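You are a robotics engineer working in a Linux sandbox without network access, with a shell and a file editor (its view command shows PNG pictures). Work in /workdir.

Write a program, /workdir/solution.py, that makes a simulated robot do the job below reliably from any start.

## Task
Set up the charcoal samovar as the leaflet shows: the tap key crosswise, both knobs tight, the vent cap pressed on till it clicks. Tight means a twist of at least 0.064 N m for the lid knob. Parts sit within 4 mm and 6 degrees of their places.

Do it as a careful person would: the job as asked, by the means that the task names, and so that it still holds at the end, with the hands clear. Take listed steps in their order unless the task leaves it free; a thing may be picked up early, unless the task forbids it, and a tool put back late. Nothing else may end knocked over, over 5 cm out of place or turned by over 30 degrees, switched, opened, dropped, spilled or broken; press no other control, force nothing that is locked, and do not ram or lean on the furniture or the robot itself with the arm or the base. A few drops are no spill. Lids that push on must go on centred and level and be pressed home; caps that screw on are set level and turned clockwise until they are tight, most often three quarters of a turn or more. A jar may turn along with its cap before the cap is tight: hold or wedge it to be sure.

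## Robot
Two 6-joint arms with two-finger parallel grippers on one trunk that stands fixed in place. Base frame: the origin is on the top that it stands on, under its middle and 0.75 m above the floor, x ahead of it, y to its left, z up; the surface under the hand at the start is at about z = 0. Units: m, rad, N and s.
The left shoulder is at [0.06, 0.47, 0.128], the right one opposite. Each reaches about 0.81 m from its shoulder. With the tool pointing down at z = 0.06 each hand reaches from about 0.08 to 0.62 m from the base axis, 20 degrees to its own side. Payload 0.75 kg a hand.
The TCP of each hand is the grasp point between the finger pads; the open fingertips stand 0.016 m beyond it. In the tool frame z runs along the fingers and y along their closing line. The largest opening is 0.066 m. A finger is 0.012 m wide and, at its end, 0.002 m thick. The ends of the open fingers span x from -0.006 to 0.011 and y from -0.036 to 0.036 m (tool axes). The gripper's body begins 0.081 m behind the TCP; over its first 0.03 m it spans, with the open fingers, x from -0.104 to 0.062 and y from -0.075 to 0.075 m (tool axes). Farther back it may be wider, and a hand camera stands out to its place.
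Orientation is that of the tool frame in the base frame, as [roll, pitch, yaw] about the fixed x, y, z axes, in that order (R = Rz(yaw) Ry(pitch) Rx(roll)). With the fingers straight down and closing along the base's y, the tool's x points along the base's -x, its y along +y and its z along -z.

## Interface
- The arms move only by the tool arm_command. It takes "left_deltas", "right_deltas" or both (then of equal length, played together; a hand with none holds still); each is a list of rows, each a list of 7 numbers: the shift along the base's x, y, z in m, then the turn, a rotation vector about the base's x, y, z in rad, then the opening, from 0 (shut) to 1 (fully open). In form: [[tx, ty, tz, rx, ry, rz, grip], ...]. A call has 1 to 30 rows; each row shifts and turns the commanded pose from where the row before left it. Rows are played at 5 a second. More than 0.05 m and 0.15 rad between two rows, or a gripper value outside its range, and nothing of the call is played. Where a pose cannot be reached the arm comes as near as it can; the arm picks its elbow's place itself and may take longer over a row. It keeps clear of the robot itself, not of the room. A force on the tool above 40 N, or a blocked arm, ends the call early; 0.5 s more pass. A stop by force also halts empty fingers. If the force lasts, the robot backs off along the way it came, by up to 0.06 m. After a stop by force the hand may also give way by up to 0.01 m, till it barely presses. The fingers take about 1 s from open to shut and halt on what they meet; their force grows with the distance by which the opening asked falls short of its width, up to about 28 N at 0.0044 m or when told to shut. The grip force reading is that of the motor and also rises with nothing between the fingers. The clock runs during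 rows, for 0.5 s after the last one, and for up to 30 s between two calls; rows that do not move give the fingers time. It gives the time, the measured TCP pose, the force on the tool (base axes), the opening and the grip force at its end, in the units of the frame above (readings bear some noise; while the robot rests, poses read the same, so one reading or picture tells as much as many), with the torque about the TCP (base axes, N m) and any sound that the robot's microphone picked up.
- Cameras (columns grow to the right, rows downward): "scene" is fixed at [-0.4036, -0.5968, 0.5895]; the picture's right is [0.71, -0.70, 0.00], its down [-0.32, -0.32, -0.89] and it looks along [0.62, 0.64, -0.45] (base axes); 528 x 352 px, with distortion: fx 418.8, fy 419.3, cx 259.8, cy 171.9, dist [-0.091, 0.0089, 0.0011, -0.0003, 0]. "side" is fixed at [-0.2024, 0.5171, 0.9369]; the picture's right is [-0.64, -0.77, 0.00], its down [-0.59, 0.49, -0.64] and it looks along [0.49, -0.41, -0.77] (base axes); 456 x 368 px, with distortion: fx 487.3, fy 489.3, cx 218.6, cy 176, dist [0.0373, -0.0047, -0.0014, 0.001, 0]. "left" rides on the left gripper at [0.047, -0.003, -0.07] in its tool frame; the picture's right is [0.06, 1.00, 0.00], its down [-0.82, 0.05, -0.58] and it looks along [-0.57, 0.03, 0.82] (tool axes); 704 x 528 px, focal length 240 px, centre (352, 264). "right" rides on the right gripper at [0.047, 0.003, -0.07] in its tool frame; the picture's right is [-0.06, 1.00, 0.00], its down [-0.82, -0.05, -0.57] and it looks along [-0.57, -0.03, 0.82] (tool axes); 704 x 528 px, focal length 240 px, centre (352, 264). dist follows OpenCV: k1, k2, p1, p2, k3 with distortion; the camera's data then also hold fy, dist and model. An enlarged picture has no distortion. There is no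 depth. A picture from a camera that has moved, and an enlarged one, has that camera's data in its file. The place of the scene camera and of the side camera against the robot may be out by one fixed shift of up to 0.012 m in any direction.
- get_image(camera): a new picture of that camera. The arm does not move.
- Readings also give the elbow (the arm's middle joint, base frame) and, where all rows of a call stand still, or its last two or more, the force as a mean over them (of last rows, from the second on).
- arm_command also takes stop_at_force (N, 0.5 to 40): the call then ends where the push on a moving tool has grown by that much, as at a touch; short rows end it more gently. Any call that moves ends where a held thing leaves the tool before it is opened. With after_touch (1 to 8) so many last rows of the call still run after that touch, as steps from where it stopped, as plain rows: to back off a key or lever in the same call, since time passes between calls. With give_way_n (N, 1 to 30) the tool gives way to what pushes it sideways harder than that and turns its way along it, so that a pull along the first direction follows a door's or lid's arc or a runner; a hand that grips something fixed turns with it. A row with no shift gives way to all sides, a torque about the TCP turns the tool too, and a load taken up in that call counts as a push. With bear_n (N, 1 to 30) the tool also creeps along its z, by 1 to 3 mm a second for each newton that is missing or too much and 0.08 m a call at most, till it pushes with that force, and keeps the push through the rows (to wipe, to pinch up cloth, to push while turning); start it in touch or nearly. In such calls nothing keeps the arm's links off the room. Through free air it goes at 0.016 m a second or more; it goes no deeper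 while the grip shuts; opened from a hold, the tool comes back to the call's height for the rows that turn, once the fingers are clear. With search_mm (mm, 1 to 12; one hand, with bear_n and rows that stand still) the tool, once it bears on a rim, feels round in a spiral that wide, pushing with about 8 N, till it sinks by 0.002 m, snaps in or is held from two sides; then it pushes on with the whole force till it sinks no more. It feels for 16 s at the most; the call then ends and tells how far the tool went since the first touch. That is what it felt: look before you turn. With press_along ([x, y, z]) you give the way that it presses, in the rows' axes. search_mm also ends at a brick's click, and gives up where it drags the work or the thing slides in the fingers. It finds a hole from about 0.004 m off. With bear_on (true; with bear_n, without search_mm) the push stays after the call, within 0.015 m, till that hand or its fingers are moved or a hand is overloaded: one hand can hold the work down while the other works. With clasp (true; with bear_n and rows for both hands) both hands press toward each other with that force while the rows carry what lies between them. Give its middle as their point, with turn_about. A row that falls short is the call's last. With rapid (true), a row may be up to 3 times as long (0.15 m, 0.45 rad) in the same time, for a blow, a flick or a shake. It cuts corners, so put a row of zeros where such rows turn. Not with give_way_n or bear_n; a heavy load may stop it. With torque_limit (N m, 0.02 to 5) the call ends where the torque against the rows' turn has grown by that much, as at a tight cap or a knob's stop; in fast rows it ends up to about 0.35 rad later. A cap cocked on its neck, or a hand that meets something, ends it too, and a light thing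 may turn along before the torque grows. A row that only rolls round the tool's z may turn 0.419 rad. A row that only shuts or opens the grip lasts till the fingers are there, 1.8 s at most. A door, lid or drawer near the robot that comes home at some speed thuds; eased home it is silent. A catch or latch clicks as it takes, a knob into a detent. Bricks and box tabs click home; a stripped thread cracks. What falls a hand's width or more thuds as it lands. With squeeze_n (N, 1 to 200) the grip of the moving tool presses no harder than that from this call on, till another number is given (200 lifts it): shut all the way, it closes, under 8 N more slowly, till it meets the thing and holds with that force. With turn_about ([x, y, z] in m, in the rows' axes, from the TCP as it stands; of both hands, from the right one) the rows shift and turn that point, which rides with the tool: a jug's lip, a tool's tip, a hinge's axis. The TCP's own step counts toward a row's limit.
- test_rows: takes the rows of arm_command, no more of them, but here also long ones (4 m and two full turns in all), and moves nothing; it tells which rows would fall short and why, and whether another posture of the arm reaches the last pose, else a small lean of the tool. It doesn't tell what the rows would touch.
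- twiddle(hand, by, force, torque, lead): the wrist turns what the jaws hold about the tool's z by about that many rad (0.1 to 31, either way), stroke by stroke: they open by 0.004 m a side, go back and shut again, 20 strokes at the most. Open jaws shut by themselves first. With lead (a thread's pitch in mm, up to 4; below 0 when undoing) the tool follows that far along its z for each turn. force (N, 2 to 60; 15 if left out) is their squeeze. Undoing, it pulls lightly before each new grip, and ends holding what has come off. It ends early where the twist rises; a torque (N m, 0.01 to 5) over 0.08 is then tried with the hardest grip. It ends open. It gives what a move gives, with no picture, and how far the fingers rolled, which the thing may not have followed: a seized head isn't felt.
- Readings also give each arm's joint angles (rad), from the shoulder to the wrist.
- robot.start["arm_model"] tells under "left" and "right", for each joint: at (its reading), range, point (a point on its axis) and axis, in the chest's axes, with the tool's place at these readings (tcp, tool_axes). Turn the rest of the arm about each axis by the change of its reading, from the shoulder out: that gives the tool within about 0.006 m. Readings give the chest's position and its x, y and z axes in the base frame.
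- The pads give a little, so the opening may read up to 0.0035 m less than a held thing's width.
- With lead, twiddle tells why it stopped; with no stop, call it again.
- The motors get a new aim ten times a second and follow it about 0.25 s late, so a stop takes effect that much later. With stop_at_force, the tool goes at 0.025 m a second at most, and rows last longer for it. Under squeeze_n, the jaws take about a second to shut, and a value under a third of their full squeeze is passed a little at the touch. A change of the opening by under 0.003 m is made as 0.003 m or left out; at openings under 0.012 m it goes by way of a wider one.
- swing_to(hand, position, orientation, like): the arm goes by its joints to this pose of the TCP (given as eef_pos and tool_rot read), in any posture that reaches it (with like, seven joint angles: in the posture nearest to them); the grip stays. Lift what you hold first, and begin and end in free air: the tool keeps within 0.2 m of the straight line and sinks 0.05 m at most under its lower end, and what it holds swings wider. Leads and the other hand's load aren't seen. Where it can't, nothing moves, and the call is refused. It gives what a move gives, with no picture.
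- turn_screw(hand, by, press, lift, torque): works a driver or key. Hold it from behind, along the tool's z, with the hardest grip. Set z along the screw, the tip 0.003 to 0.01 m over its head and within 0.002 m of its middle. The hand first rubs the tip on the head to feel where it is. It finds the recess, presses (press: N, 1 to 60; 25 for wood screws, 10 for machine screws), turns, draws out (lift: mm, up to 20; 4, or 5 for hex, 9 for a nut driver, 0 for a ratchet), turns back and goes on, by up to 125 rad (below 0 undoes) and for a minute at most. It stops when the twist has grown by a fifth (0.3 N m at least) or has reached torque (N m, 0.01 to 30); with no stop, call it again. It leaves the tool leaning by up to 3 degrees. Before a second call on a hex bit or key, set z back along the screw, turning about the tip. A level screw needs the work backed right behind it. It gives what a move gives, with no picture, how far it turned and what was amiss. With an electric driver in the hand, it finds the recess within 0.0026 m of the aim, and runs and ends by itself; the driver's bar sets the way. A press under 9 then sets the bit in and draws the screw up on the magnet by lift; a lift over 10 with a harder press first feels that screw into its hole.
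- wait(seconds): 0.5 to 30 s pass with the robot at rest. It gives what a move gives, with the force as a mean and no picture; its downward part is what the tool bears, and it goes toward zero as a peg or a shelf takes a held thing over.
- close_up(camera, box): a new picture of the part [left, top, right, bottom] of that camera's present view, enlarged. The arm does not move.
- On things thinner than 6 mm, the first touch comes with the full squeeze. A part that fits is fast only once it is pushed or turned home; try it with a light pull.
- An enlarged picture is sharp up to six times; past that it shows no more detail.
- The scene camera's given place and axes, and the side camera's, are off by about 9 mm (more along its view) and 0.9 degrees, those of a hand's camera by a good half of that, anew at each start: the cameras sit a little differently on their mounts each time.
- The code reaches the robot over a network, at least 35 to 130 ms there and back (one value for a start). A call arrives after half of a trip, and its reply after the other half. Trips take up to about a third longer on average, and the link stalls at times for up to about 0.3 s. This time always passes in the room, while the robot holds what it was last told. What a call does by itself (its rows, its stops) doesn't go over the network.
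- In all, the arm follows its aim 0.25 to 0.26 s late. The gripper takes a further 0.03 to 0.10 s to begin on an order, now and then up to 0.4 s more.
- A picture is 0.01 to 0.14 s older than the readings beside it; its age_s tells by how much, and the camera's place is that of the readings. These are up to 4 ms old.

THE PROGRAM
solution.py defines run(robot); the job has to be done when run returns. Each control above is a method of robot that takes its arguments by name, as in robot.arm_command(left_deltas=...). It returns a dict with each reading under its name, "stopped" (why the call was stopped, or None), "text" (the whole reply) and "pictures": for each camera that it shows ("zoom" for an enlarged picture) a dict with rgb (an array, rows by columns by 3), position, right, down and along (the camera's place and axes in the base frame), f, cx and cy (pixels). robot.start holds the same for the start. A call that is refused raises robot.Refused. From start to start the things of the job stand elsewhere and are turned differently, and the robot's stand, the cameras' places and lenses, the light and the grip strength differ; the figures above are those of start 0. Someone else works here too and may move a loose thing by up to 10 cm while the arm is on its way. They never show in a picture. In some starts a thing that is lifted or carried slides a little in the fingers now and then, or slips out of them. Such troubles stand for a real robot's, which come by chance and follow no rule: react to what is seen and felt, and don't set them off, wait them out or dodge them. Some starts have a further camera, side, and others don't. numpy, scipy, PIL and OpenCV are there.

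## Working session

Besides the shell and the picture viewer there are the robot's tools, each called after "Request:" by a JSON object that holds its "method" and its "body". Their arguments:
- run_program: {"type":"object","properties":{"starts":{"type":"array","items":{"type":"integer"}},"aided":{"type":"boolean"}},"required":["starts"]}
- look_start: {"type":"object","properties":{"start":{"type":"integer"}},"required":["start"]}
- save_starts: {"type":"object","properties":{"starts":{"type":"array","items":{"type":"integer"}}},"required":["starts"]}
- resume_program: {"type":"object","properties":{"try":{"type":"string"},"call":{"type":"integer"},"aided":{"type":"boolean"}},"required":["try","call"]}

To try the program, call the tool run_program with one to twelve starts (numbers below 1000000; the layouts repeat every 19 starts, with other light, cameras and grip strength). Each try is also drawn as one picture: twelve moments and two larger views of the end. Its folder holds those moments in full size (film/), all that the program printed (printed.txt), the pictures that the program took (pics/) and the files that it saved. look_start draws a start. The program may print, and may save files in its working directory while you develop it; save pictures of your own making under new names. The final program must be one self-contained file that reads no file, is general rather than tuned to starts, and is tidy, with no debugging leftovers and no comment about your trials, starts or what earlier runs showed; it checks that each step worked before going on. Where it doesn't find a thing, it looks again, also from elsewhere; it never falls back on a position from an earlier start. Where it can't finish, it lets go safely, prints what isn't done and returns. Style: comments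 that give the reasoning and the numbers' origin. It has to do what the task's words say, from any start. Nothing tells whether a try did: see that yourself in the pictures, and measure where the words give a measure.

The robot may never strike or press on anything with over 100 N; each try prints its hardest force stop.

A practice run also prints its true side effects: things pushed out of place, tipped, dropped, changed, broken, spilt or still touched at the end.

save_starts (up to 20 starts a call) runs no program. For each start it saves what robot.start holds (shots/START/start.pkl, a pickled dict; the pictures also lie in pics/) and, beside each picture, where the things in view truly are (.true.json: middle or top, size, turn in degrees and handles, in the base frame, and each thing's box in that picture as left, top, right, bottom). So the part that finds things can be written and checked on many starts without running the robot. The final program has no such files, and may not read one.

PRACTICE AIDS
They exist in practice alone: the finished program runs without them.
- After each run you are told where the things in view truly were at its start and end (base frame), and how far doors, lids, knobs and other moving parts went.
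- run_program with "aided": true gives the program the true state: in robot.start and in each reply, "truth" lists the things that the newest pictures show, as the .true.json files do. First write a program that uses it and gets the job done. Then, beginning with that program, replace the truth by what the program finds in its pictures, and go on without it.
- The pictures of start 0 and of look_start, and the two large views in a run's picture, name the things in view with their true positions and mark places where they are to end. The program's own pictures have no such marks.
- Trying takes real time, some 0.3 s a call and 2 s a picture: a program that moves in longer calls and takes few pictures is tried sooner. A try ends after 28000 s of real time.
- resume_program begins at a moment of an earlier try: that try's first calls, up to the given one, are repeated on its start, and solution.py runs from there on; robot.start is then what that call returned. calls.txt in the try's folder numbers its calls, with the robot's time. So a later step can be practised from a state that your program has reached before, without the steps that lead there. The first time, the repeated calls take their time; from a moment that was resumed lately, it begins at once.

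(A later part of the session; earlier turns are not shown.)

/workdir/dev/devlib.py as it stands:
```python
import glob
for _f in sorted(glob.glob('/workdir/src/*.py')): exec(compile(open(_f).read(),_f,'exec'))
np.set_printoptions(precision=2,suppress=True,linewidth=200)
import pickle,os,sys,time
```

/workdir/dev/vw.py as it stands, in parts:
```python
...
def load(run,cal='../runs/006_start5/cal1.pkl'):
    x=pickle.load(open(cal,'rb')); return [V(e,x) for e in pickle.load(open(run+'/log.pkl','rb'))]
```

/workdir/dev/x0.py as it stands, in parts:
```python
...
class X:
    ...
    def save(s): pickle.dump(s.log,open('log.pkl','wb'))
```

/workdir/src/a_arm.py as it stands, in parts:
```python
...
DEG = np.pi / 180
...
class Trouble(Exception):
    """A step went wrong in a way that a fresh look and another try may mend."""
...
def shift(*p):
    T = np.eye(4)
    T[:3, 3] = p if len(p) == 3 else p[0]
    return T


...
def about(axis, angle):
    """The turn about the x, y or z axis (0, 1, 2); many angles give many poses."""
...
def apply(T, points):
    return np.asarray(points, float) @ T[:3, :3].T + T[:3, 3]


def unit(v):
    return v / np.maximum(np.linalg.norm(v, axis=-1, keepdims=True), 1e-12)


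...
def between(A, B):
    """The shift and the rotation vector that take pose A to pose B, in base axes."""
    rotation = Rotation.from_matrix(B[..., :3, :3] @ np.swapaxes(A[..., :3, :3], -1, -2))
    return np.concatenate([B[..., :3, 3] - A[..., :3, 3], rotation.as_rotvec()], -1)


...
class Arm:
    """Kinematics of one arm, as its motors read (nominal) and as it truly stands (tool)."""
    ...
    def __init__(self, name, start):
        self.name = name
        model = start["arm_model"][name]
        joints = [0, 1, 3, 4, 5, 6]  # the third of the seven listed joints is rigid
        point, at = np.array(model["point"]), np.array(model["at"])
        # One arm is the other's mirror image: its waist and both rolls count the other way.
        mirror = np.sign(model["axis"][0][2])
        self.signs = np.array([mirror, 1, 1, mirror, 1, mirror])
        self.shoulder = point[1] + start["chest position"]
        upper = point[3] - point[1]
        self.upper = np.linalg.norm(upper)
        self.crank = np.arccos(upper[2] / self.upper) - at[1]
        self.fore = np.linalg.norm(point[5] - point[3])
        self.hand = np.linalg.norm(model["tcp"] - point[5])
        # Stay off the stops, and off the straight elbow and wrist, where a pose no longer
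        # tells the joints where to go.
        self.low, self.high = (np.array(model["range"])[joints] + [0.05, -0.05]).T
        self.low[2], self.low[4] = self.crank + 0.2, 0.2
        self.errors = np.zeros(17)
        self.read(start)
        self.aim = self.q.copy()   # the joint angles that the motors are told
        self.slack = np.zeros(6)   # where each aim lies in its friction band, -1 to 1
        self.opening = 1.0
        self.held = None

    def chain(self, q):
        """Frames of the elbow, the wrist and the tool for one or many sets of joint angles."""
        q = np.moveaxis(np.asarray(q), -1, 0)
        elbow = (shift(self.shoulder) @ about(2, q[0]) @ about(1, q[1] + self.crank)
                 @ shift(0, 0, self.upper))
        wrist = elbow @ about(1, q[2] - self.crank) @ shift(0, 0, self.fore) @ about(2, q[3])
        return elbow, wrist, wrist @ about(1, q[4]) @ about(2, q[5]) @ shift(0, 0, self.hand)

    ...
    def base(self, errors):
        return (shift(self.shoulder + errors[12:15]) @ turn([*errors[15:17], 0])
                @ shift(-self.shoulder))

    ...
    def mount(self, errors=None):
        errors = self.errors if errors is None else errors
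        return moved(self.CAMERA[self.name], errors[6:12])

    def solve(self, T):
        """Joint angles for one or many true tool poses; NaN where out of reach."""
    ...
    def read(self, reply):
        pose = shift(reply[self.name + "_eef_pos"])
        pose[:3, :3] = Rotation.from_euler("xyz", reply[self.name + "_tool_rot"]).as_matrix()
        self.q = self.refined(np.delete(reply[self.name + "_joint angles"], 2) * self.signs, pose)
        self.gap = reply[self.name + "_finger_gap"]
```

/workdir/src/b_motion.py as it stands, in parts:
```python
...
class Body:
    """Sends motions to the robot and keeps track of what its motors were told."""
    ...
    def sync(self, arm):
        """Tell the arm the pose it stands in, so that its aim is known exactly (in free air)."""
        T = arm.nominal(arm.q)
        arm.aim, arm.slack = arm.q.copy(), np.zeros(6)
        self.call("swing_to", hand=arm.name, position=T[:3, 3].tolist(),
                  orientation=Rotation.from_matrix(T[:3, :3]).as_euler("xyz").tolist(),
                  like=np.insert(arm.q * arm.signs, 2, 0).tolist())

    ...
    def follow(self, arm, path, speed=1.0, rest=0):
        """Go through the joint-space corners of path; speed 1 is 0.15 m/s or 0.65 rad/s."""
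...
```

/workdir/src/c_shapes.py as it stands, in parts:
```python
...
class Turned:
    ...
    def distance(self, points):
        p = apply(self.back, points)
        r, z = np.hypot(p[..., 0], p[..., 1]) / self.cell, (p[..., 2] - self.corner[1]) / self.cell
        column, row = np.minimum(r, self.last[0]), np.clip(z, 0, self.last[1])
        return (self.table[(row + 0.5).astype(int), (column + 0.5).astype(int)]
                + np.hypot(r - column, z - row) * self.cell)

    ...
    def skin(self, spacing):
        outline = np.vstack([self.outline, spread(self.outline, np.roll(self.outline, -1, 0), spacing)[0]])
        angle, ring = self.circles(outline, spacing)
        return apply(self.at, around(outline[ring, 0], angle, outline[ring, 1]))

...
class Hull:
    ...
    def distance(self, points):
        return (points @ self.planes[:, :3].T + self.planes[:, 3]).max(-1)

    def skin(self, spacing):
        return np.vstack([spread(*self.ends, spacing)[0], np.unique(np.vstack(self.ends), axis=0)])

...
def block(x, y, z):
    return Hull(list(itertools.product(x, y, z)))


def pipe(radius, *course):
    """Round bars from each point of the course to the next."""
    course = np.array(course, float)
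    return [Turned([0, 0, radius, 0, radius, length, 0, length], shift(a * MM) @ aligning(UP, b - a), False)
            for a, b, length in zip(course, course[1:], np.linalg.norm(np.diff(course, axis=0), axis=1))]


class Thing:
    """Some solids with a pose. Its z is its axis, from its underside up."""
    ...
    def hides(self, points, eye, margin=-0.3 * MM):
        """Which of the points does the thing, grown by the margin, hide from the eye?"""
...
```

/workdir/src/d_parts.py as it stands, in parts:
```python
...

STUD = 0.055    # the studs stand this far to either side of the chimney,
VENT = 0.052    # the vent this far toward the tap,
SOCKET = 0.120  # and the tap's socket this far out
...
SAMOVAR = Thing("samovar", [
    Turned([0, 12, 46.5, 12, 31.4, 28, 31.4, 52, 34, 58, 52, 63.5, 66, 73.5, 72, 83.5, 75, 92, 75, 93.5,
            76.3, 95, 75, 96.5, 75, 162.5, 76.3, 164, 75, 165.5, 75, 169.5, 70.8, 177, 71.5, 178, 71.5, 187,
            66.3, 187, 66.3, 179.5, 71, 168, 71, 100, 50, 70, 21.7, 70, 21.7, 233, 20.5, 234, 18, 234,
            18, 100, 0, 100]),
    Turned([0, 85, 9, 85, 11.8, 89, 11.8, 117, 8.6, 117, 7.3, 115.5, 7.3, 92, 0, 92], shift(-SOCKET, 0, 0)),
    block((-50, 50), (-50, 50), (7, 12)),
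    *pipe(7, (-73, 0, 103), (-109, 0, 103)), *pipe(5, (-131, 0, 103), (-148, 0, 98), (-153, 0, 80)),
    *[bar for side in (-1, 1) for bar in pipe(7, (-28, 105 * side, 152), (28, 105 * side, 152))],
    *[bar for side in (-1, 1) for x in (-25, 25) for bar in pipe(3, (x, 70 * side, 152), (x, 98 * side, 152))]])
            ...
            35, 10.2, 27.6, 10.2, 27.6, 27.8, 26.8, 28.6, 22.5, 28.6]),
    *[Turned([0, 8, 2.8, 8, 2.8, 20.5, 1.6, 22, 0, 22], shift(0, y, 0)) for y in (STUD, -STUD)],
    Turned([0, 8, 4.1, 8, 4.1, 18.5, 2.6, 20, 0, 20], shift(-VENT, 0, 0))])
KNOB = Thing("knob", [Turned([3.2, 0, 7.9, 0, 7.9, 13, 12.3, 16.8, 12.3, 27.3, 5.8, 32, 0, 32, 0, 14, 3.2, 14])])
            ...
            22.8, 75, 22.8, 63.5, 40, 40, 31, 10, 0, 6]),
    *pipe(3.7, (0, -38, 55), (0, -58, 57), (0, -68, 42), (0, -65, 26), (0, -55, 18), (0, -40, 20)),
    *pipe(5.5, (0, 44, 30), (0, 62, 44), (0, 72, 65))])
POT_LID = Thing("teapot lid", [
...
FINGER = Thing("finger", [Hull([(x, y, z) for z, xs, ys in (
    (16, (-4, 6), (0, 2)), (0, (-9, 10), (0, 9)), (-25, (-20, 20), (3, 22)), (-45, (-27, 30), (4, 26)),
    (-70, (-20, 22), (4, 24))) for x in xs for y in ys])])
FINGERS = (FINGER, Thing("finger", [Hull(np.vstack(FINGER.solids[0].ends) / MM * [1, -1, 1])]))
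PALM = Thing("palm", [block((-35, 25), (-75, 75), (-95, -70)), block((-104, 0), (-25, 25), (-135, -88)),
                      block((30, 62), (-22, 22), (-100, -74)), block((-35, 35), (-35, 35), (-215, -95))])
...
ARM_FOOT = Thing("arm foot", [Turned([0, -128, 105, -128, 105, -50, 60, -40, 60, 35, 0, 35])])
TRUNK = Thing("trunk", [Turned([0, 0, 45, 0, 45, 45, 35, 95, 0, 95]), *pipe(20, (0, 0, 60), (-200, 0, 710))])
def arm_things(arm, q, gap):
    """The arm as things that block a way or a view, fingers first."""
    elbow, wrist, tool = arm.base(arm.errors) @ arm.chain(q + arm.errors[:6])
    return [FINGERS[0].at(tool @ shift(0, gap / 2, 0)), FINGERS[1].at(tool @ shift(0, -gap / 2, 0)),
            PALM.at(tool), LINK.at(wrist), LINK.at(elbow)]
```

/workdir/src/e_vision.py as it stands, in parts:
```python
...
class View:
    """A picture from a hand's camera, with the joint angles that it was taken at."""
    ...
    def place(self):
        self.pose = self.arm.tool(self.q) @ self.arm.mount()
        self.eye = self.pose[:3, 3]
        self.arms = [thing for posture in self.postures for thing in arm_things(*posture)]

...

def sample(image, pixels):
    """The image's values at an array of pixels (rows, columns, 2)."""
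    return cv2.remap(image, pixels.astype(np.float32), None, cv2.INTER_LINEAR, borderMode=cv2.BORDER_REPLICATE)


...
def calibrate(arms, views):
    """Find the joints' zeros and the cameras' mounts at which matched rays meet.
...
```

View /workdir/v/a.png

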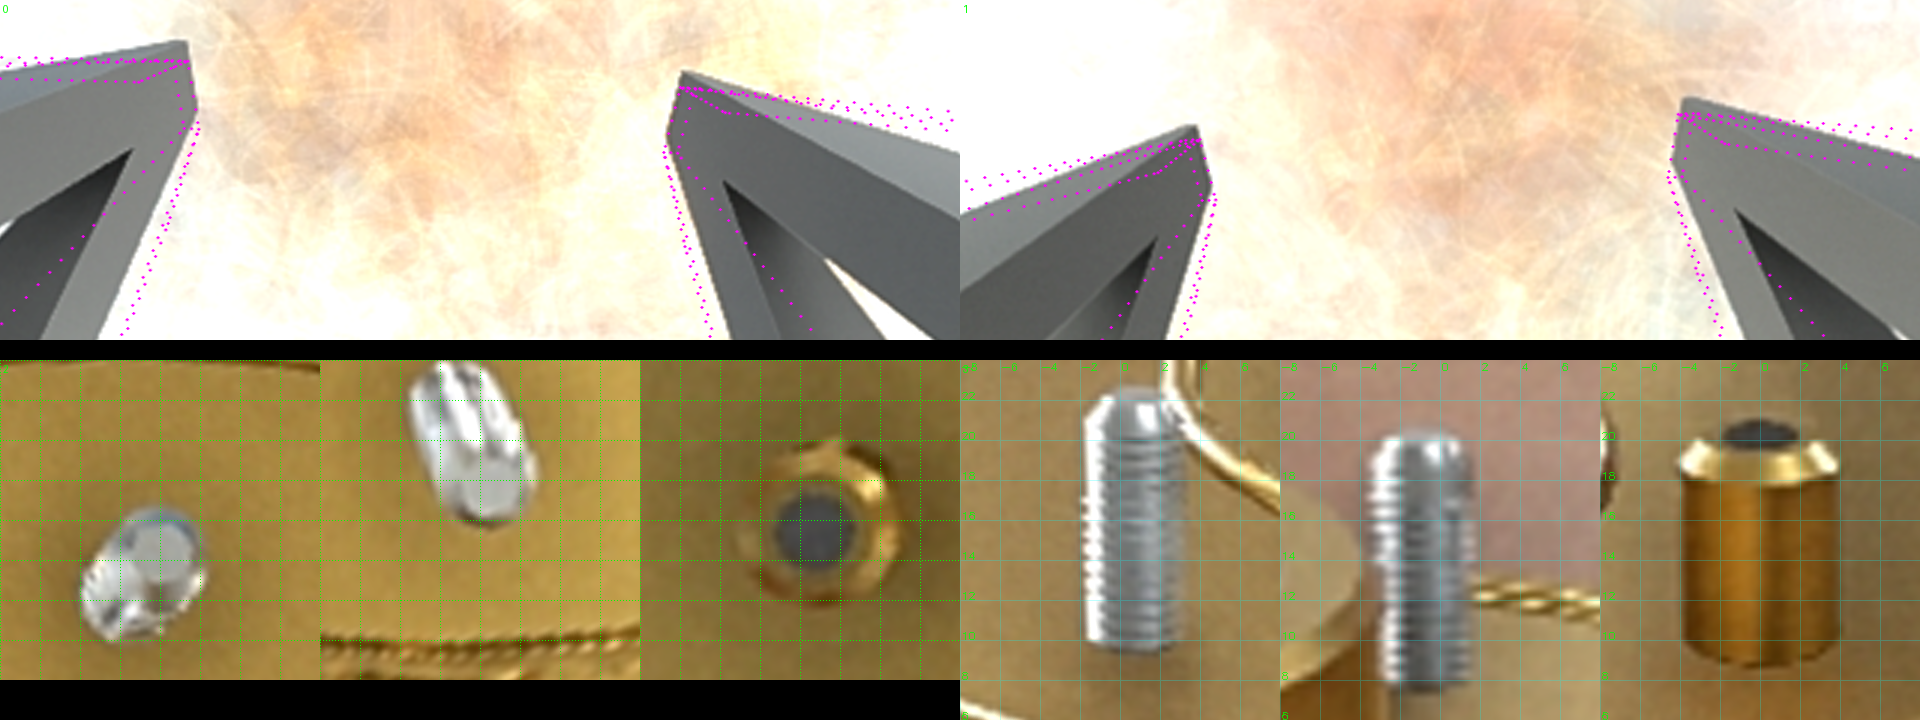

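```bash
cd /workdir; python3 - <<'E'
s=open('src/d_parts.py').read()
s=s.replace("STUD = 0.055 ","STUD = 0.054 ").replace("VENT = 0.052 ","VENT = 0.0513").replace("VENT = 0.0513   #","VENT = 0.0513   #")
s=s.replace("[0, 8, 2.8, 8, 2.8, 20.5, 1.6, 22, 0, 22]","[0, 8, 2.5, 8, 2.5, 20.3, 1.4, 21.5, 0, 21.5]").replace("[0, 8, 4.1, 8, 4.1, 18.5, 2.6, 20, 0, 20]","[0, 8, 4, 8, 4, 18.8, 2.6, 20.2, 0, 20.2]")
s=s.replace("block((-50, 50), (-50, 50), (7, 12))","block((-51, 51), (-51, 51), (9, 14))").replace("(-131, 0, 103), (-148, 0, 98), (-153, 0, 80)","(-130, 0, 103), (-147, 0, 99), (-153, 0, 79)")
s=s.replace("pipe(7, (-28, 105 * side, 152), (28, 105 * side, 152))","pipe(6.5, (-30, 104 * side, 152), (30, 104 * side, 152))")
s=s.replace("(0, -38, 55), (0, -58, 57), (0, -68, 42), (0, -65, 26), (0, -55, 18), (0, -40, 20)","(0, -37, 55), (0, -58, 57), (0, -69, 43), (0, -65, 27), (0, -55, 20), (0, -40, 20)").replace("pipe(5.5, (0, 44, 30), (0, 62, 44), (0, 72, 65))","pipe(5.3, (0, 45, 29), (0, 60, 45), (0, 71, 65))")
s=s.replace("(16, (-4, 6), (0, 2)), (0, (-9, 10), (0, 9)), (-25, (-20, 20), (3, 22))","(16, (-3.5, 8.5), (0, 2)), (0, (-8, 12), (0, 9)), (-25, (-18, 21), (3, 22))").replace("block((-104, 0), (-25, 25), (-135, -88))","block((-110, 0), (-27, 27), (-138, -88))")
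open('src/d_parts.py','w').write(s)
E
cat > src/f_world.py <<'E'


# ---------------------------------------------------------------- keeping clear of things

class World:
    """Where things are, as last seen, and ways for an arm between them."""

    ROOM = 0.014  # kept free on the way: a moving arm cuts corners and trails by about this much
    FINGER_POINTS = [finger.skin(4 * MM) for finger in FINGERS]
    PALM_POINTS = PALM.skin(14 * MM)

    def __init__(self, arms):
        self.arms = arms
        self.things = {}
        self.floor = 0.0
        self.random = np.random.default_rng(0)

    def scene(self, *without):
        """All that stands about or is held, except the things with these names."""
        held = [arm.held.at(arm.tool() @ arm.held.pose) for arm in self.arms if arm.held]
        return [thing for thing in [*self.things.values(), *held] if thing.name not in without]

    def clearance(self, arm, qs, gap=None, held=None, without=(), alone=False):
        """For each posture, how far the arm and what it holds stay from everything else."""
        qs = np.atleast_2d(qs)
        result = np.full(len(qs), -1.0)
        valid = np.flatnonzero(np.isfinite(qs).all(1))
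        for first in range(0, len(valid), 200):
            some = valid[first:first + 200]
            result[some] = self.room(arm, qs[some], arm.gap if gap is None else gap, held, without, alone)
        return result

    def room(self, arm, qs, gap, held, without, alone):
        elbow, wrist, tool = (arm.base(arm.errors) @ T for T in arm.chain(qs + arm.errors[:6]))
        fine = [self.FINGER_POINTS[0] + [0, gap / 2, 0], self.FINGER_POINTS[1] - [0, gap / 2, 0]]
        if held:
            fine.append(apply(held.pose, held.skin(max(4 * MM, held.radius / 8))))
        local = np.vstack([*fine, self.PALM_POINTS])
        hand = local @ tool[:, :3, :3].transpose(0, 2, 1) + tool[:, None, :3, 3]
        elbow, wrist = elbow[:, None, :3, 3], wrist[:, None, :3, 3]
        share = np.linspace(0, 1, 10)[:, None]
        links = np.hstack([elbow + share * (wrist - elbow), elbow + 0.6 * share * (arm.shoulder - elbow)])
        points = np.hstack([hand, links])
        # Fingers are drawn exactly, the palm only by its edges and the links by their axes.
        pad = np.repeat([0, 0.008, 0.045], [len(local) - len(self.PALM_POINTS), len(self.PALM_POINTS), 20])
        other = self.arms[arm is self.arms[0]]
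        obstacles = [(thing, 0) for thing in self.scene(*without, arm.held and arm.held.name)]
        obstacles += [(TRUNK, 0.01)] + [(ARM_FOOT.at(shift(a.shoulder)), 0.01) for a in self.arms]
        if not alone:
            obstacles += [(thing, 0.02) for thing in arm_things(other, other.q, other.gap)]
        flat = points.reshape(-1, 3)
        low, high = flat.min(0), flat.max(0)
        room = flat[:, 2] - self.floor
        for thing, extra in obstacles:
            if np.linalg.norm(np.clip(thing.middle, low, high) - thing.middle) < thing.radius + 0.08:
                room = np.minimum(room, thing.distance(flat, 0.08) - extra)
        # The camera's bracket can swing into the arm's own forearm.
        palm, forearm = hand[:, -len(self.PALM_POINTS):] - wrist, unit(elbow - wrist)
        along = np.maximum((palm * forearm).sum(2, keepdims=True), 0.06)
        own = np.linalg.norm(palm - along * forearm, axis=2).min(1)
        return np.where(own > 0.025, (room.reshape(len(qs), -1) - pad).min(1), -1.0)

    def route(self, arm, goal):
        """Corners of a clear joint-space way to the goal: straight, over the top, or by a search."""
        ends = np.array([arm.q, goal])
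        tight = self.clearance(arm, ends, held=arm.held) - 1.5 * MM

        def clear(a, b):
            qs = np.linspace(a, b, int(abs(b - a) @ [45, 45, 40, 15, 18, 9]) + 2)
            # Near a tight end the way need only grow roomier.
            need = (tight + 0.04 * np.linalg.norm(qs[:, None] - ends, axis=2)).min(1).clip(max=self.ROOM)
            return all((self.clearance(arm, qs[k::3], held=arm.held) >= need[k::3]).all() for k in range(3))

        def shortened(path):
            for last in range(len(path) - 1, 1, -1):
                if clear(path[0], path[last]):
                    return [path[last]] + shortened(path[last:])
            return [path[1]] + shortened(path[1:]) if len(path) > 1 else []

        if clear(*ends):
            return [goal]
        for height in (0.12, 0.2, 0.3, 0.36, 0.42):
            raised = [arm.solve(shift(0, 0, max(height - T[2, 3], 0)) @ T) for T in arm.tool(ends)]
            path = [ends[0], *[q for q in raised if np.isfinite(q).all()], goal]
            if all(clear(a, b) for a, b in zip(path, path[1:])):
                return shortened(path)
        trees = [[[ends[0]]], [[goal]]]  # each branch is a whole way from its root
        for attempt in range(600):
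            grown, far = trees[attempt % 2], trees[1 - attempt % 2]
            q = self.random.normal(ends[0] + self.random.random() * (goal - ends[0]), 0.5).clip(arm.low, arm.high)
            branch = min(grown, key=lambda way: np.linalg.norm(way[-1] - q))
            q = branch[-1] + (q - branch[-1]) * min(1, self.random.uniform(0.1, 0.6) / np.linalg.norm(q - branch[-1]))
            if clear(branch[-1], q):
                grown.append(branch + [q])
                meets = min(far, key=lambda way: np.linalg.norm(way[-1] - q))
                if clear(q, meets[-1]):
                    path = grown[-1] + meets[::-1]
                    return shortened(path[::-1] if attempt % 2 else path)
        raise Trouble(f"the {arm.name} arm has no clear way")
E
cat > dev/design.py <<'E'
from devlib import *
st=pickle.load(open('/workdir/shots/5/start.pkl','rb')); arms=[Arm(n,st) for n in('left','right')]; a=arms[0]; W=World(arms)
W.things['u']=Thing('u',[block((140,800),(-250,250),(0,265)),block((330,800),(-600,600),(0,270))])
rng=np.random.default_rng(1); N=6000
P=np.c_[rng.integers(12,41,N),rng.integers(2,45,N),rng.integers(22,40,N)]*10; A=np.c_[rng.integers(-18,18,N)*10,rng.integers(-8,9,N)*5,rng.integers(-8,9,N)*5]
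def pose(p,A): return shift(p*MM)@about(2,A[0]*DEG)@about(1,A[1]*DEG)@about(0,A[2]*DEG)@DOWN
T=np.array([pose(p,x) for p,x in zip(P,A)]); Q=a.solve(T); c=W.clearance(a,Q,alone=True)
C=T@a.CAMERA['left']; ray=C[:,:3,:3]@[0,-.55,1]; hit=C[:,:3,3]-ray*(C[:,2,3]/ray[:,2])[:,None]
ok=(c>.025)&(ray[:,2]<0)&(hit[:,0]>.05)&(hit[:,0]<.5)&(hit[:,1]>-.1)&(hit[:,1]<.38)&(Q[:,2]>.75)&(Q[:,4]>.45)&(Q[:,4]<2)&(abs(Q[:,3])<1.3)&(abs(Q[:,5])<2.6)
P,A,Q,C=P[ok],A[ok],Q[ok],C[ok]; print(len(Q))
E=np.eye(17)*1e-6
def J(q,cam):
    f=lambda e:a.tool(q,e)@(a.mount(e) if cam else np.eye(4)); T0=f(E[0]*0)
    Je=np.stack([between(T0,f(e)) for e in E],-1)/1e-6; p=T0[:,:3,3]-[.3,0,0]; Js=np.zeros((len(q),6,7)); Js[:,:3,:3]=Js[:,3:,3:6]=np.eye(3)
    Js[:,:3,3:6]=np.cross(np.eye(3)[None],p[:,None]).transpose(0,2,1); Js[:,:3,6]=p
    return np.concatenate([Je,Js],-1)
Jc=J(Q,1)/np.array([.4e-3]*3+[.07*DEG]*3)[:,None]; H=Jc.transpose(0,2,1)@Jc
H0=np.diag(np.array([1.5*DEG,.5*DEG,.5*DEG]+[4*DEG]*3+[5e-3]*3+[.4*DEG]*3+[1e-3]*3+[.2*DEG]*2+[1]*7)**-2.)
Qt=a.solve(np.array([shift(x,y,z)@about(2,-w)@about(1,-t)@DOWN for x,y,z,w,t in[(.3,.05,.23,1,0),(.3,0,.3,1,.8),(.15,.2,.02,1,0),(.35,.25,.03,0,0),(.15,0,.15,2,0),(.2,.2,.02,.5,.6),(.2,.1,.02,-1,.6)]]))
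Qt=Qt[np.isfinite(Qt).all(1)]; Jt=J(Qt,0)[:,:3].reshape(-1,24); M=Jt.T@Jt/len(Qt)
G=np.array([(x,y,.02) for x in np.arange(-.05,.55,.05) for y in np.arange(0,.46,.05) if np.hypot(x-.31,y)>.09 and np.hypot(x,y)>.07 and np.hypot(x-.06,y-.47)>.13])
loc=np.einsum('ngi,nij->ngj',G[None]-C[:,None,:3,3],C[:,:3,:3]); u=loc[...,:2]/loc[...,2:]*240
vis=(loc[...,2]>0)&(abs(u[...,0])<340)&(u[...,1]>-255)&(u[...,1]<-25)&(loc[...,2]<.5)
S=SAMOVAR.at(shift(.31,0,.008)); vis&=~np.array([S.hides(G,c[:3,3]) for c in C])
def cost(Hs,cov): return np.sqrt(np.einsum('ij,nji->n',M,np.linalg.inv(Hs)))*1e3+(np.maximum(5-cov,0)**2).mean(-1)*.15
sel=list(rng.choice(len(Q),13))
for it in range(4):
    for k in range(len(sel)):
        r=sel[:k]+sel[k+1:]; cs=cost(H0+H[r].sum(0)+H,vis[r].sum(0)+vis); 
        cs+=.03*np.exp(-((Q[:,None]-Q[r])**2).sum(2)/.3).sum(1); sel[k]=cs.argmin()
    print(cs.min(),cost((H0+H[sel].sum(0))[None],np.full((1,1),9)),np.bincount(vis[sel].sum(0)))
print('random',[cost((H0+H[rng.choice(len(Q),13)].sum(0))[None],np.full((1,1),9))[0].round(2) for _ in range(5)])
sel.sort(key=lambda i:Q[i,5])
for i in sel: print(tuple(P[i].tolist()+A[i].tolist()),Q[i])
E
cd dev; time python3 design.py
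```

```text
126
0.5905322699018293 [0.55] [ 0  0  1  1 13 25 16 14 11 16 11  1]
0.577595206608134 [0.54] [ 0  0  1  2 11 28 17 11 12 15 10  2]
0.5840722276691387 [0.54] [ 0  0  0  4 12 24 18 14  9 21  5  2]
0.5803603304715225 [0.54] [ 0  0  1  3  8 28 19 12 11 20  7]
random [np.float64(0.83), np.float64(1.03), np.float64(0.78), np.float64(0.83), np.float64(1.09)]
(130, 180, 340, 20, -35, -30) [-1.82 -0.39  1.78  0.76  1.56 -1.93]
(240, 180, 350, 40, 20, 0) [-0.81 -0.    1.2  -0.37  1.94 -1.65]
(230, 270, 310, 30, -25, -15) [-1.21 -0.47  1.83  0.46  1.57 -1.63]
(270, 400, 330, 80, 35, -10) [ 0.24 -0.5   1.83 -0.65  1.83 -1.38]
(380, 410, 340, 70, 25, -5) [ 0.08 -0.04  1.31 -0.47  1.94 -1.32]
(170, 80, 390, 0, -30, -10) [-1.54  0.1   0.98  0.52  1.8  -1.3 ]
(220, 140, 330, -70, 5, 35) [-1.42  0.12  1.2   0.63  1.96  0.03]
(170, 330, 290, -40, 5, -25) [-0.45 -0.53  1.92 -0.43  1.91  0.12]
(200, 270, 340, -90, 5, 35) [-1.45 -0.44  1.75  0.63  1.79  0.3 ]
(360, 260, 360, -100, -35, -5) [-0.29  0.03  1.22 -0.65  1.86  1.28]
(140, 150, 310, -180, 40, 10) [-1.73 -0.23  1.71  0.71  1.57  1.51]
(360, 250, 350, -130, 20, 0) [-0.82  0.13  1.03  0.38  2.    1.61]
(200, 330, 310, -120, -35, 0) [-0.2  -0.51  1.9  -0.61  1.9   1.73]
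real	0m2.481s
user	0m3.892s
sys	0m0.344s
```

```bash
cd /workdir/dev; sed -i 's/N=6000/N=120000/; s/rng.integers(22,40,N)/rng.integers(15,40,N)/; s/rng.integers(12,41,N)/rng.integers(5,41,N)/; s/rng.integers(-8,9,N)\*5,rng.integers(-8,9,N)\*5/rng.integers(-11,12,N)*5,rng.integers(-11,12,N)*5/; s/block((330,800),(-600,600),(0,270))/block((340,800),(-600,600),(0,270)),block((-100,800),(-350,350),(0,100)),block((150,800),(-600,600),(0,100))/; s/c=W.clearance(a,Q,alone=True)/c=None/; s/ok=(c>.025)&/ok=/; s/^P,A,Q,C=P\[ok\]/ok[ok]=W.clearance(a,Q[ok],alone=True)>.03\nP,A,Q,C=P[ok]/; s/(hit\[:,1\]>-.1)/(hit[:,1]>-.2)/; s/rng.choice(len(Q),13))$/rng.choice(len(Q),14))/' design.py; time python3 design.py
```

```text
0Traceback (most recent call last):
  File "/workdir/dev/design.py", line 25, in <module>
    S=SAMOVAR.at(shift(.31,0,.008)); vis&=~np.array([S.hides(G,c[:3,3]) for c in C])
                                          ^^^^^^^^^^^^^^^^^^^^^^^^^^^^^^^^^^^^^^^^^^
TypeError: ufunc 'invert' not supported for the input types, and the inputs could not be safely coerced to any supported types according to the casting rule ''safe''

real	0m20.018s
user	0m35.280s
sys	0m1.538s
```

```bash
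cd /workdir/dev; sed -i 's/thing.radius + 0.08:/thing.radius + 0.1:/; s/thing.distance(flat, 0.08)/thing.distance(flat, 0.1)/; s/elbow + 0.6 \* share/elbow + 0.45 * share/' ../src/f_world.py; sed -i 's/alone=True)>.03/alone=True)>.025/' design.py; time python3 design.py
```

```text
2377
0.3335556197187558 [0.33] [ 0  0  0  0  5 24 22 25 24  9]
0.32617533830884043 [0.32] [ 0  0  0  0  1 35 38 19  9  6  1]
0.32617533830884043 [0.32] [ 0  0  0  0  1 35 38 19  9  6  1]
0.32617533830884043 [0.32] [ 0  0  0  0  1 35 38 19  9  6  1]
random [np.float64(0.47), np.float64(0.52), np.float64(0.6), np.float64(0.55), np.float64(0.54)]
(390, 210, 330, 70, -20, -10) [-0.85  0.27  0.91  0.42  1.94 -1.88]
(90, 280, 170, -40, -35, 45) [-2.03 -0.15  2.24  0.61  1.8  -1.69]
(350, 210, 370, 50, 30, -5) [-0.47  0.18  0.95 -0.58  1.98 -1.61]
(60, 130, 370, 0, 0, -5) [-1.57 -0.01  1.09  0.    1.97 -1.57]
(310, 440, 340, 80, 25, -10) [ 0.25 -0.36  1.63 -0.49  1.85 -1.33]
(70, 320, 280, -120, -25, 30) [-2.4  -1.03  2.25  0.63  1.66 -0.28]
(380, 70, 330, -30, -10, -35) [-0.68  0.42  0.76 -0.58  1.66 -0.25]
(70, 240, 180, -100, 35, 30) [-1.9  -0.04  1.98  0.45  1.85 -0.01]
(90, 270, 180, 140, 55, -10) [-2.33 -0.55  2.54  0.92  1.54  1.2 ]
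(270, 370, 150, -60, -55, 15) [ 0.13 -0.89  2.81 -1.08  0.79  1.67]
(180, 80, 340, -170, -15, 5) [-1.14  0.24  0.9  -0.3   1.97  1.69]
(200, 340, 220, -70, -55, -35) [ 0.17 -0.44  2.39 -0.9   1.81  1.79]
(80, 210, 180, 130, 20, -55) [-1.94  0.1   1.92  0.64  1.9   1.84]
(50, 60, 190, 80, 50, -35) [-1.93 -0.13  2.18  1.24  0.8   1.86]
real	0m20.982s
user	0m35.473s
sys	0m1.331s
```

```bash
cd /workdir/dev; sed -i 's/(abs(Q\[:,5\])<2.6)/(abs(Q[:,5])<2.6)\&(Q[:,0]>-1.7)\&(np.hypot(P[:,0],P[:,1])>140)\&(Q[:,2]<2.6)\&(Q[:,1]>-.75)/' design.py; time python3 design.py
```

```text
1433
0.3941737001055451 [0.38] [ 0  0  0  0  8 28 27 31 12  3]
0.38879349159548554 [0.38] [ 0  0  0  0  9 31 30 23 12  4]
0.377552007289508 [0.37] [ 0  0  0  0  4 36 38 17 14]
0.37732980726536375 [0.37] [ 0  0  0  0  3 37 35 20 14]
random [np.float64(0.79), np.float64(0.66), np.float64(0.75), np.float64(0.67), np.float64(0.72)]
(390, 210, 330, 70, -20, -10) [-0.85  0.27  0.91  0.42  1.94 -1.88]
(110, 270, 380, 30, 15, -25) [-1.13 -0.68  1.7  -0.2   1.65 -1.78]
(320, 430, 360, 90, 15, 0) [ 0.05 -0.25  1.41 -0.29  1.98 -1.64]
(260, 110, 320, 20, 40, -15) [-0.73  0.16  1.23 -0.75  1.77 -1.32]
(190, 40, 320, -10, -40, 5) [-1.57  0.25  1.09  0.71  1.72 -1.29]
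(210, 330, 200, 90, 55, 0) [ 0.16 -0.65  2.52 -0.94  1.53 -1.24]
(100, 340, 220, -70, 0, 5) [-1.4  -0.75  2.22  0.09  1.69 -0.17]
(50, 180, 260, -110, 20, 0) [-1.67 -0.01  1.52  0.09  1.97  0.28]
(160, 330, 340, -150, 20, 20) [-1.48 -0.74  1.88  0.46  1.79  1.35]
(380, 330, 350, -90, -45, -15) [-0.01  0.06  1.3  -0.84  1.97  1.4 ]
(220, 50, 320, -170, 40, 10) [-1.5   0.19  1.18  0.71  1.61  1.62]
(260, 320, 170, -90, -45, 20) [-0.13 -0.72  2.6  -0.88  0.92  1.73]
(50, 160, 160, 160, 5, -15) [-1.69  0.02  1.8   0.14  1.56  1.77]
(200, 340, 220, -70, -55, -35) [ 0.17 -0.44  2.39 -0.9   1.81  1.79]
real	0m16.629s
user	0m27.874s
sys	0m1.185s
```

```bash
cd /workdir; cat > src/g_eyes.py <<'E'


# ---------------------------------------------------------------- looking

class Eyes:
    """Takes pictures with the hand cameras and keeps the world up to date."""

    # Postures of the left arm (the right one's are their mirror images) that show every spot of the
    # table at least four times and bend each joint enough to tell its error from the others'.
    SURVEY = np.array([
        [-1.57, 0.25, 1.09, 0.71, 1.72, -1.29], [-0.73, 0.16, 1.23, -0.75, 1.77, -1.32],
        [-0.85, 0.27, 0.91, 0.42, 1.94, -1.88], [-1.13, -0.68, 1.70, -0.20, 1.65, -1.78],
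        [0.05, -0.25, 1.41, -0.29, 1.98, -1.64], [0.16, -0.65, 2.52, -0.94, 1.53, -1.24],
        [-1.40, -0.75, 2.22, 0.09, 1.69, -0.17], [-1.67, -0.01, 1.52, 0.09, 1.97, 0.28],
        [-1.69, 0.02, 1.80, 0.14, 1.56, 1.77], [-1.50, 0.19, 1.18, 0.71, 1.61, 1.62],
        [-1.48, -0.74, 1.88, 0.46, 1.79, 1.35], [-0.01, 0.06, 1.30, -0.84, 1.97, 1.40],
        [0.17, -0.44, 2.39, -0.90, 1.81, 1.79], [-0.13, -0.72, 2.60, -0.88, 0.92, 1.73]])
    REST = np.array([-0.3, -0.7, 1.85, 0, 1.75, 0])  # folded up beside its foot, out of the way

    def __init__(self, body, world):
        self.body, self.world = body, world

    def go(self, arm, q, rest=0):
        stopped = self.body.follow(arm, self.world.route(arm, q), rest=rest)
        if stopped:
            raise Trouble(f"the {arm.name} arm was stopped on its way: {stopped}")

    def park(self, arm):
        q = self.REST * arm.mirror
        if abs(arm.q - q).max() > 0.1:
            self.go(arm, q)

    def picture(self, arm, points=None):
        """The whole view of the arm's camera, or a close-up of these points."""
        if points is None:
            picture = self.body.robot.get_image(camera=arm.name)["pictures"][arm.name]
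        else:
            pixels = wide_pixels(arm.tool() @ arm.mount(), points)
            low, high = pixels.min(0), pixels.max(0)
            # A sixth of the picture's width is as far as enlarging helps.
            half = np.array([4, 3]) * np.clip(((high - low) / [8, 6]).max(), 14.75, 88)
            middle = np.clip((low + high) / 2, half, [704, 528] - half)
            picture = self.body.robot.close_up(
                camera=arm.name, box=[*map(float, middle - half), *map(float, middle + half)])["pictures"]["zoom"]
        return View(arm, self.body.other(arm), picture)

    def survey(self):
        views = []
        for arm in self.body.arms:
            self.park(self.body.other(arm))
            for q in self.SURVEY * arm.mirror:
                self.go(arm, q, rest=2)
                views.append(self.picture(arm))
            self.park(arm)
        return views
E
python3 - <<'E'
s=open('/workdir/src/a_arm.py').read()
s=s.replace('''        self.signs = np.array([mirror, 1, 1, mirror, 1, mirror])
''','''        self.signs = np.array([mirror, 1, 1, mirror, 1, mirror])
        self.mirror = np.where([1, 0, 0, 1, 0, 1], np.sign(point[1][1]), 1)
''')
open('/workdir/src/a_arm.py','w').write(s)
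s=open('/workdir/src/e_vision.py').read()
s=s.replace('''def sample(image''','''def wide_pixels(camera, points):
    """Where points lie in the whole picture of a hand camera with this pose (or these poses)."""
    local = (points - camera[..., None, :3, 3]) @ camera[..., :3, :3]
    return [352, 264] + 240 * local[..., :2] / np.maximum(local[..., 2:], 1e-3)


def sample(image''')
open('/workdir/src/e_vision.py','w').write(s)
E
cat >> dev/devlib.py <<'E'
def save_views(views,path):
    pickle.dump([dict(arm=v.arm.name,rgb=v.rgb,focal=v.focal,centre=v.centre,q=v.q,post=[(a.name,q,g) for a,q,g in v.postures],errors={a.name:a.errors for a,_,_ in v.postures}) for v in views],open(path,'wb'))
def load_views(path,s=0):
    st=pickle.load(open(f'/workdir/shots/{s%19}/start.pkl','rb')); A={n:Arm(n,st) for n in('left','right')}; out=[]
    for d in pickle.load(open(path,'rb')):
        for n in A: A[n].errors=d['errors'][n]
        v=View.__new__(View); v.arm=A[d['arm']]; v.rgb,v.focal,v.centre,v.q=d['rgb'],d['focal'],d['centre'],d['q']; v.postures=[(A[n],q,g) for n,q,g in d['post']]
        v.smooth=cv2.GaussianBlur(v.rgb,(0,0),.8); v.place(); out.append(v)
    return list(A.values()),out
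E
cat > solution.py <<'E'
import sys; sys.path.insert(0,'/workdir/dev')
from devlib import *
def run(robot):
    b=Body(robot); w=World(b.arms); e=Eyes(b,w)
    w.things['u']=Thing('u',[block((140,800),(-250,250),(0,255)),block((340,800),(-600,600),(0,265)),block((-100,800),(-350,350),(0,100)),block((150,800),(-600,600),(0,100))])
    for a in b.arms: b.sync(a)
    V=e.survey(); t=time.time(); m,P=calibrate(b.arms,V); save_views(V,'survey.pkl'); np.save('P.npy',P)
    print(b.reply['time_s'],time.time()-t,len(P))
    for a in b.arms: print(a.errors[:6]/DEG,a.errors[6:9]*1e3,a.errors[9:12]/DEG,a.errors[12:15]*1e3,a.errors[15:]/DEG)
E
```

```text
(no output)
```

Request:
{"method": "run_program", "body": {"starts": [0,3]}}

```text
start 0: the program crashed; ended at 2 s after 2 calls; force stops 0; side effects: none; picture: runs/011_start0/film.png
truly, at the start (base frame, m): tap key middle [0.225, 0.125, 0.039], turned -117.0 degrees; ring lid middle [0.335, 0.197, 0.023], turned -90.0 degrees; samovar crown middle [0.198, 0.25, 0.028], turned -17.0 degrees; small teapot middle [0.359, -0.255, 0.046], turned 51.0 degrees; small teapot lid middle [0.169, -0.298, 0.024], turned -36.0 degrees; lid knob middle [0.223, -0.223, 0.021], turned -19.0 degrees; lid knob middle [0.145, -0.211, 0.021], turned 110.0 degrees; steam vent cap middle [0.118, 0.107, 0.01], turned -134.0 degrees; charcoal samovar middle [0.269, -0.025, 0.125], turned -90.0 degrees; tea board middle [0.275, -0.025, 0.017], turned -90.0 degrees; charcoal samovar leaflet middle [0.539, 0.28, 0.133], turned -91.0 degrees
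truly, at the end (base frame, m): tap key middle [0.225, 0.125, 0.039], turned -117.0 degrees; ring lid middle [0.335, 0.197, 0.023], turned -90.0 degrees; samovar crown middle [0.198, 0.25, 0.028], turned -17.0 degrees; small teapot middle [0.359, -0.255, 0.046], turned 51.0 degrees; small teapot lid middle [0.169, -0.298, 0.024], turned -36.0 degrees; lid knob middle [0.223, -0.223, 0.021], turned -19.0 degrees; lid knob middle [0.145, -0.211, 0.021], turned 110.0 degrees; steam vent cap middle [0.118, 0.107, 0.01], turned -134.0 degrees; charcoal samovar middle [0.269, -0.025, 0.125], turned -90.0 degrees; tea board middle [0.275, -0.025, 0.017], turned -90.0 degrees; charcoal samovar leaflet middle [0.539, 0.28, 0.133], turned -91.0 degrees
Traceback (most recent call last):
  File "solution.py", line 7, in run
    V=e.survey(); t=time.time(); m,P=calibrate(b.arms,V); save_views(V,'survey.pkl'); np.save('P.npy',P)
  File "/workdir/src/g_eyes.py", line 50, in survey
    self.park(self.body.other(arm))
    ~~~~~~~~~^^^^^^^^^^^^^^^^^^^^^^
  File "/workdir/src/g_eyes.py", line 31, in park
    self.go(arm, q)
    ~~~~~~~^^^^^^^^
  File "/workdir/src/g_eyes.py", line 24, in go
    stopped = self.body.follow(arm, self.world.route(arm, q), rest=rest)
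                                    ~~~~~~~~~~~~~~~~^^^^^^^^
  File "/workdir/src/f_world.py", line 99, in route
    raise Trouble(f"the {arm.name} arm has no clear way")
devlib.Trouble: the right arm has no clear way

start 3: the program crashed; ended at 2 s after 2 calls; force stops 0; side effects: none; picture: runs/011_start3/film.png
truly, at the start (base frame, m): tap key middle [0.051, 0.15, 0.01], turned -100.0 degrees; ring lid middle [0.335, 0.197, 0.023], turned -90.0 degrees; samovar crown middle [0.154, 0.294, 0.026], turned -169.0 degrees; small teapot middle [0.369, -0.321, 0.046], turned 123.0 degrees; small teapot lid middle [0.214, -0.282, 0.024], turned -175.0 degrees; lid knob middle [0.134, -0.244, 0.02], turned -40.0 degrees; lid knob middle [0.201, -0.192, 0.021], turned 153.0 degrees; steam vent cap middle [0.225, -0.15, 0.019], turned -90.0 degrees; charcoal samovar middle [0.269, -0.025, 0.125], turned -90.0 degrees; tea board middle [0.275, -0.025, 0.017], turned -90.0 degrees; charcoal samovar leaflet middle [0.54, 0.275, 0.133], turned -90.0 degrees
truly, at the end (base frame, m): tap key middle [0.051, 0.15, 0.01], turned -100.0 degrees; ring lid middle [0.335, 0.197, 0.023], turned -90.0 degrees; samovar crown middle [0.154, 0.294, 0.026], turned -169.0 degrees; small teapot middle [0.369, -0.321, 0.046], turned 123.0 degrees; small teapot lid middle [0.214, -0.282, 0.024], turned -175.0 degrees; lid knob middle [0.134, -0.244, 0.02], turned -40.0 degrees; lid knob middle [0.201, -0.192, 0.021], turned 153.0 degrees; steam vent cap middle [0.225, -0.15, 0.019], turned -90.0 degrees; charcoal samovar middle [0.269, -0.025, 0.125], turned -90.0 degrees; tea board middle [0.275, -0.025, 0.017], turned -90.0 degrees; charcoal samovar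 leaflet middle [0.54, 0.275, 0.133], turned -90.0 degrees
Traceback (most recent call last):
  File "solution.py", line 7, in run
    V=e.survey(); t=time.time(); m,P=calibrate(b.arms,V); save_views(V,'survey.pkl'); np.save('P.npy',P)
  File "/workdir/src/g_eyes.py", line 50, in survey
    self.park(self.body.other(arm))
    ~~~~~~~~~^^^^^^^^^^^^^^^^^^^^^^
  File "/workdir/src/g_eyes.py", line 31, in park
    self.go(arm, q)
    ~~~~~~~^^^^^^^^
  File "/workdir/src/g_eyes.py", line 24, in go
    stopped = self.body.follow(arm, self.world.route(arm, q), rest=rest)
                                    ~~~~~~~~~~~~~~~~^^^^^^^^
  File "/workdir/src/f_world.py", line 99, in route
    raise Trouble(f"the {arm.name} arm has no clear way")
devlib.Trouble: the right arm has no clear way
```

```bash
cd /workdir; cat > /tmp/a.py <<'E'
import sys; sys.path.insert(0,'/workdir/dev')
from devlib import *
st=pickle.load(open('/workdir/shots/0/start.pkl','rb')); arms=[Arm(n,st) for n in('left','right')]; w=World(arms)
w.things['u']=Thing('u',[block((140,800),(-250,250),(0,255)),block((340,800),(-600,600),(0,265)),block((-100,800),(-350,350),(0,100)),block((150,800),(-600,600),(0,100))])
for a in arms:
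    print(a.q,a.mirror,a.low,a.high,w.clearance(a,[a.q,Eyes.REST*a.mirror])*1e3,w.clearance(a,Eyes.SURVEY*a.mirror,alone=True)*1e3,a.tool(Eyes.REST*a.mirror)[:3,3])
a=arms[1]; print(w.clearance(a,np.linspace(a.q,Eyes.REST*a.mirror,20))*1e3)
E
python3 /tmp/a.py
```

```text
[-1.06  0.39  0.8  -0.    1.96 -1.06] [1. 1. 1. 1. 1. 1.] [-3.   -1.77  0.4  -3.    0.2  -3.  ] [3.   1.17 3.06 3.   2.15 3.  ] [-1000.    35.] [45.   36.88 42.33 45.   45.   44.47 41.18 36.31 28.58 45.   45.   45.   25.92 25.75] [0.23 0.42 0.32]
[ 0.87  0.08  1.24 -0.    1.83  0.86] [-1.  1.  1. -1.  1. -1.] [-3.   -1.77  0.4  -3.    0.2  -3.  ] [3.   1.17 3.06 3.   2.15 3.  ] [-1000.    35.] [45.   36.98 42.44 45.   45.   44.47 41.35 36.45 28.6  45.   45.   45.   25.91 25.81] [ 0.23 -0.42  0.32]
[-1000. -1000. -1000. -1000. -1000. -1000. -1000. -1000. -1000. -1000. -1000. -1000.    35.    35.    35.    35.    35.    35.    35.    35.]
```

```bash
cd /workdir; python3 - <<'E'
s=open('/workdir/src/f_world.py').read()
s=s.replace('''        palm, forearm = hand[:, -len(self.PALM_POINTS):] - wrist, unit(elbow - wrist)
''','''        palm, forearm = hand[:, local[:, 0] < -0.05] - wrist, unit(elbow - wrist)
''').replace("own > 0.025","own > 0.04")
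open('/workdir/src/f_world.py','w').write(s)
E
cat > /tmp/a.py <<'E'
import sys; sys.path.insert(0,'/workdir/dev')
from devlib import *
for s in (0,7):
  st=pickle.load(open(f'/workdir/shots/{s}/start.pkl','rb')); arms=[Arm(n,st) for n in('left','right')]; w=World(arms)
  w.things['u']=Thing('u',[block((140,800),(-250,250),(0,255)),block((340,800),(-600,600),(0,265)),block((-100,800),(-350,350),(0,100)),block((150,800),(-600,600),(0,100))])
  for a in arms[::-1]:
    out=[]; t=time.time()
    for q in [Eyes.REST,*Eyes.SURVEY,Eyes.REST][a is arms[0]:]:
        q=q*a.mirror; r=w.route(a,q); out.append(len(r)); a.q=q
        if a is arms[1] and len(out)==1: arms[0].q,keep=Eyes.REST,arms[0].q
    arms[0].q=keep; print(out,time.time()-t)
E
python3 /tmp/a.py
```

```text
[1, 1, 2, 1, 1, 1, 2, 2, 2, 1, 2, 1, 1, 2, 1, 1] 1.6387529373168945
[1, 2, 1, 1, 1, 2, 2, 2, 1, 2, 1, 1, 2, 1, 1] 1.5046477317810059
[1, 1, 2, 1, 1, 1, 2, 2, 2, 1, 2, 1, 1, 2, 1, 1] 1.5773813724517822
[1, 2, 1, 1, 1, 2, 2, 2, 1, 2, 1, 1, 2, 1, 1] 1.425142526626587
```

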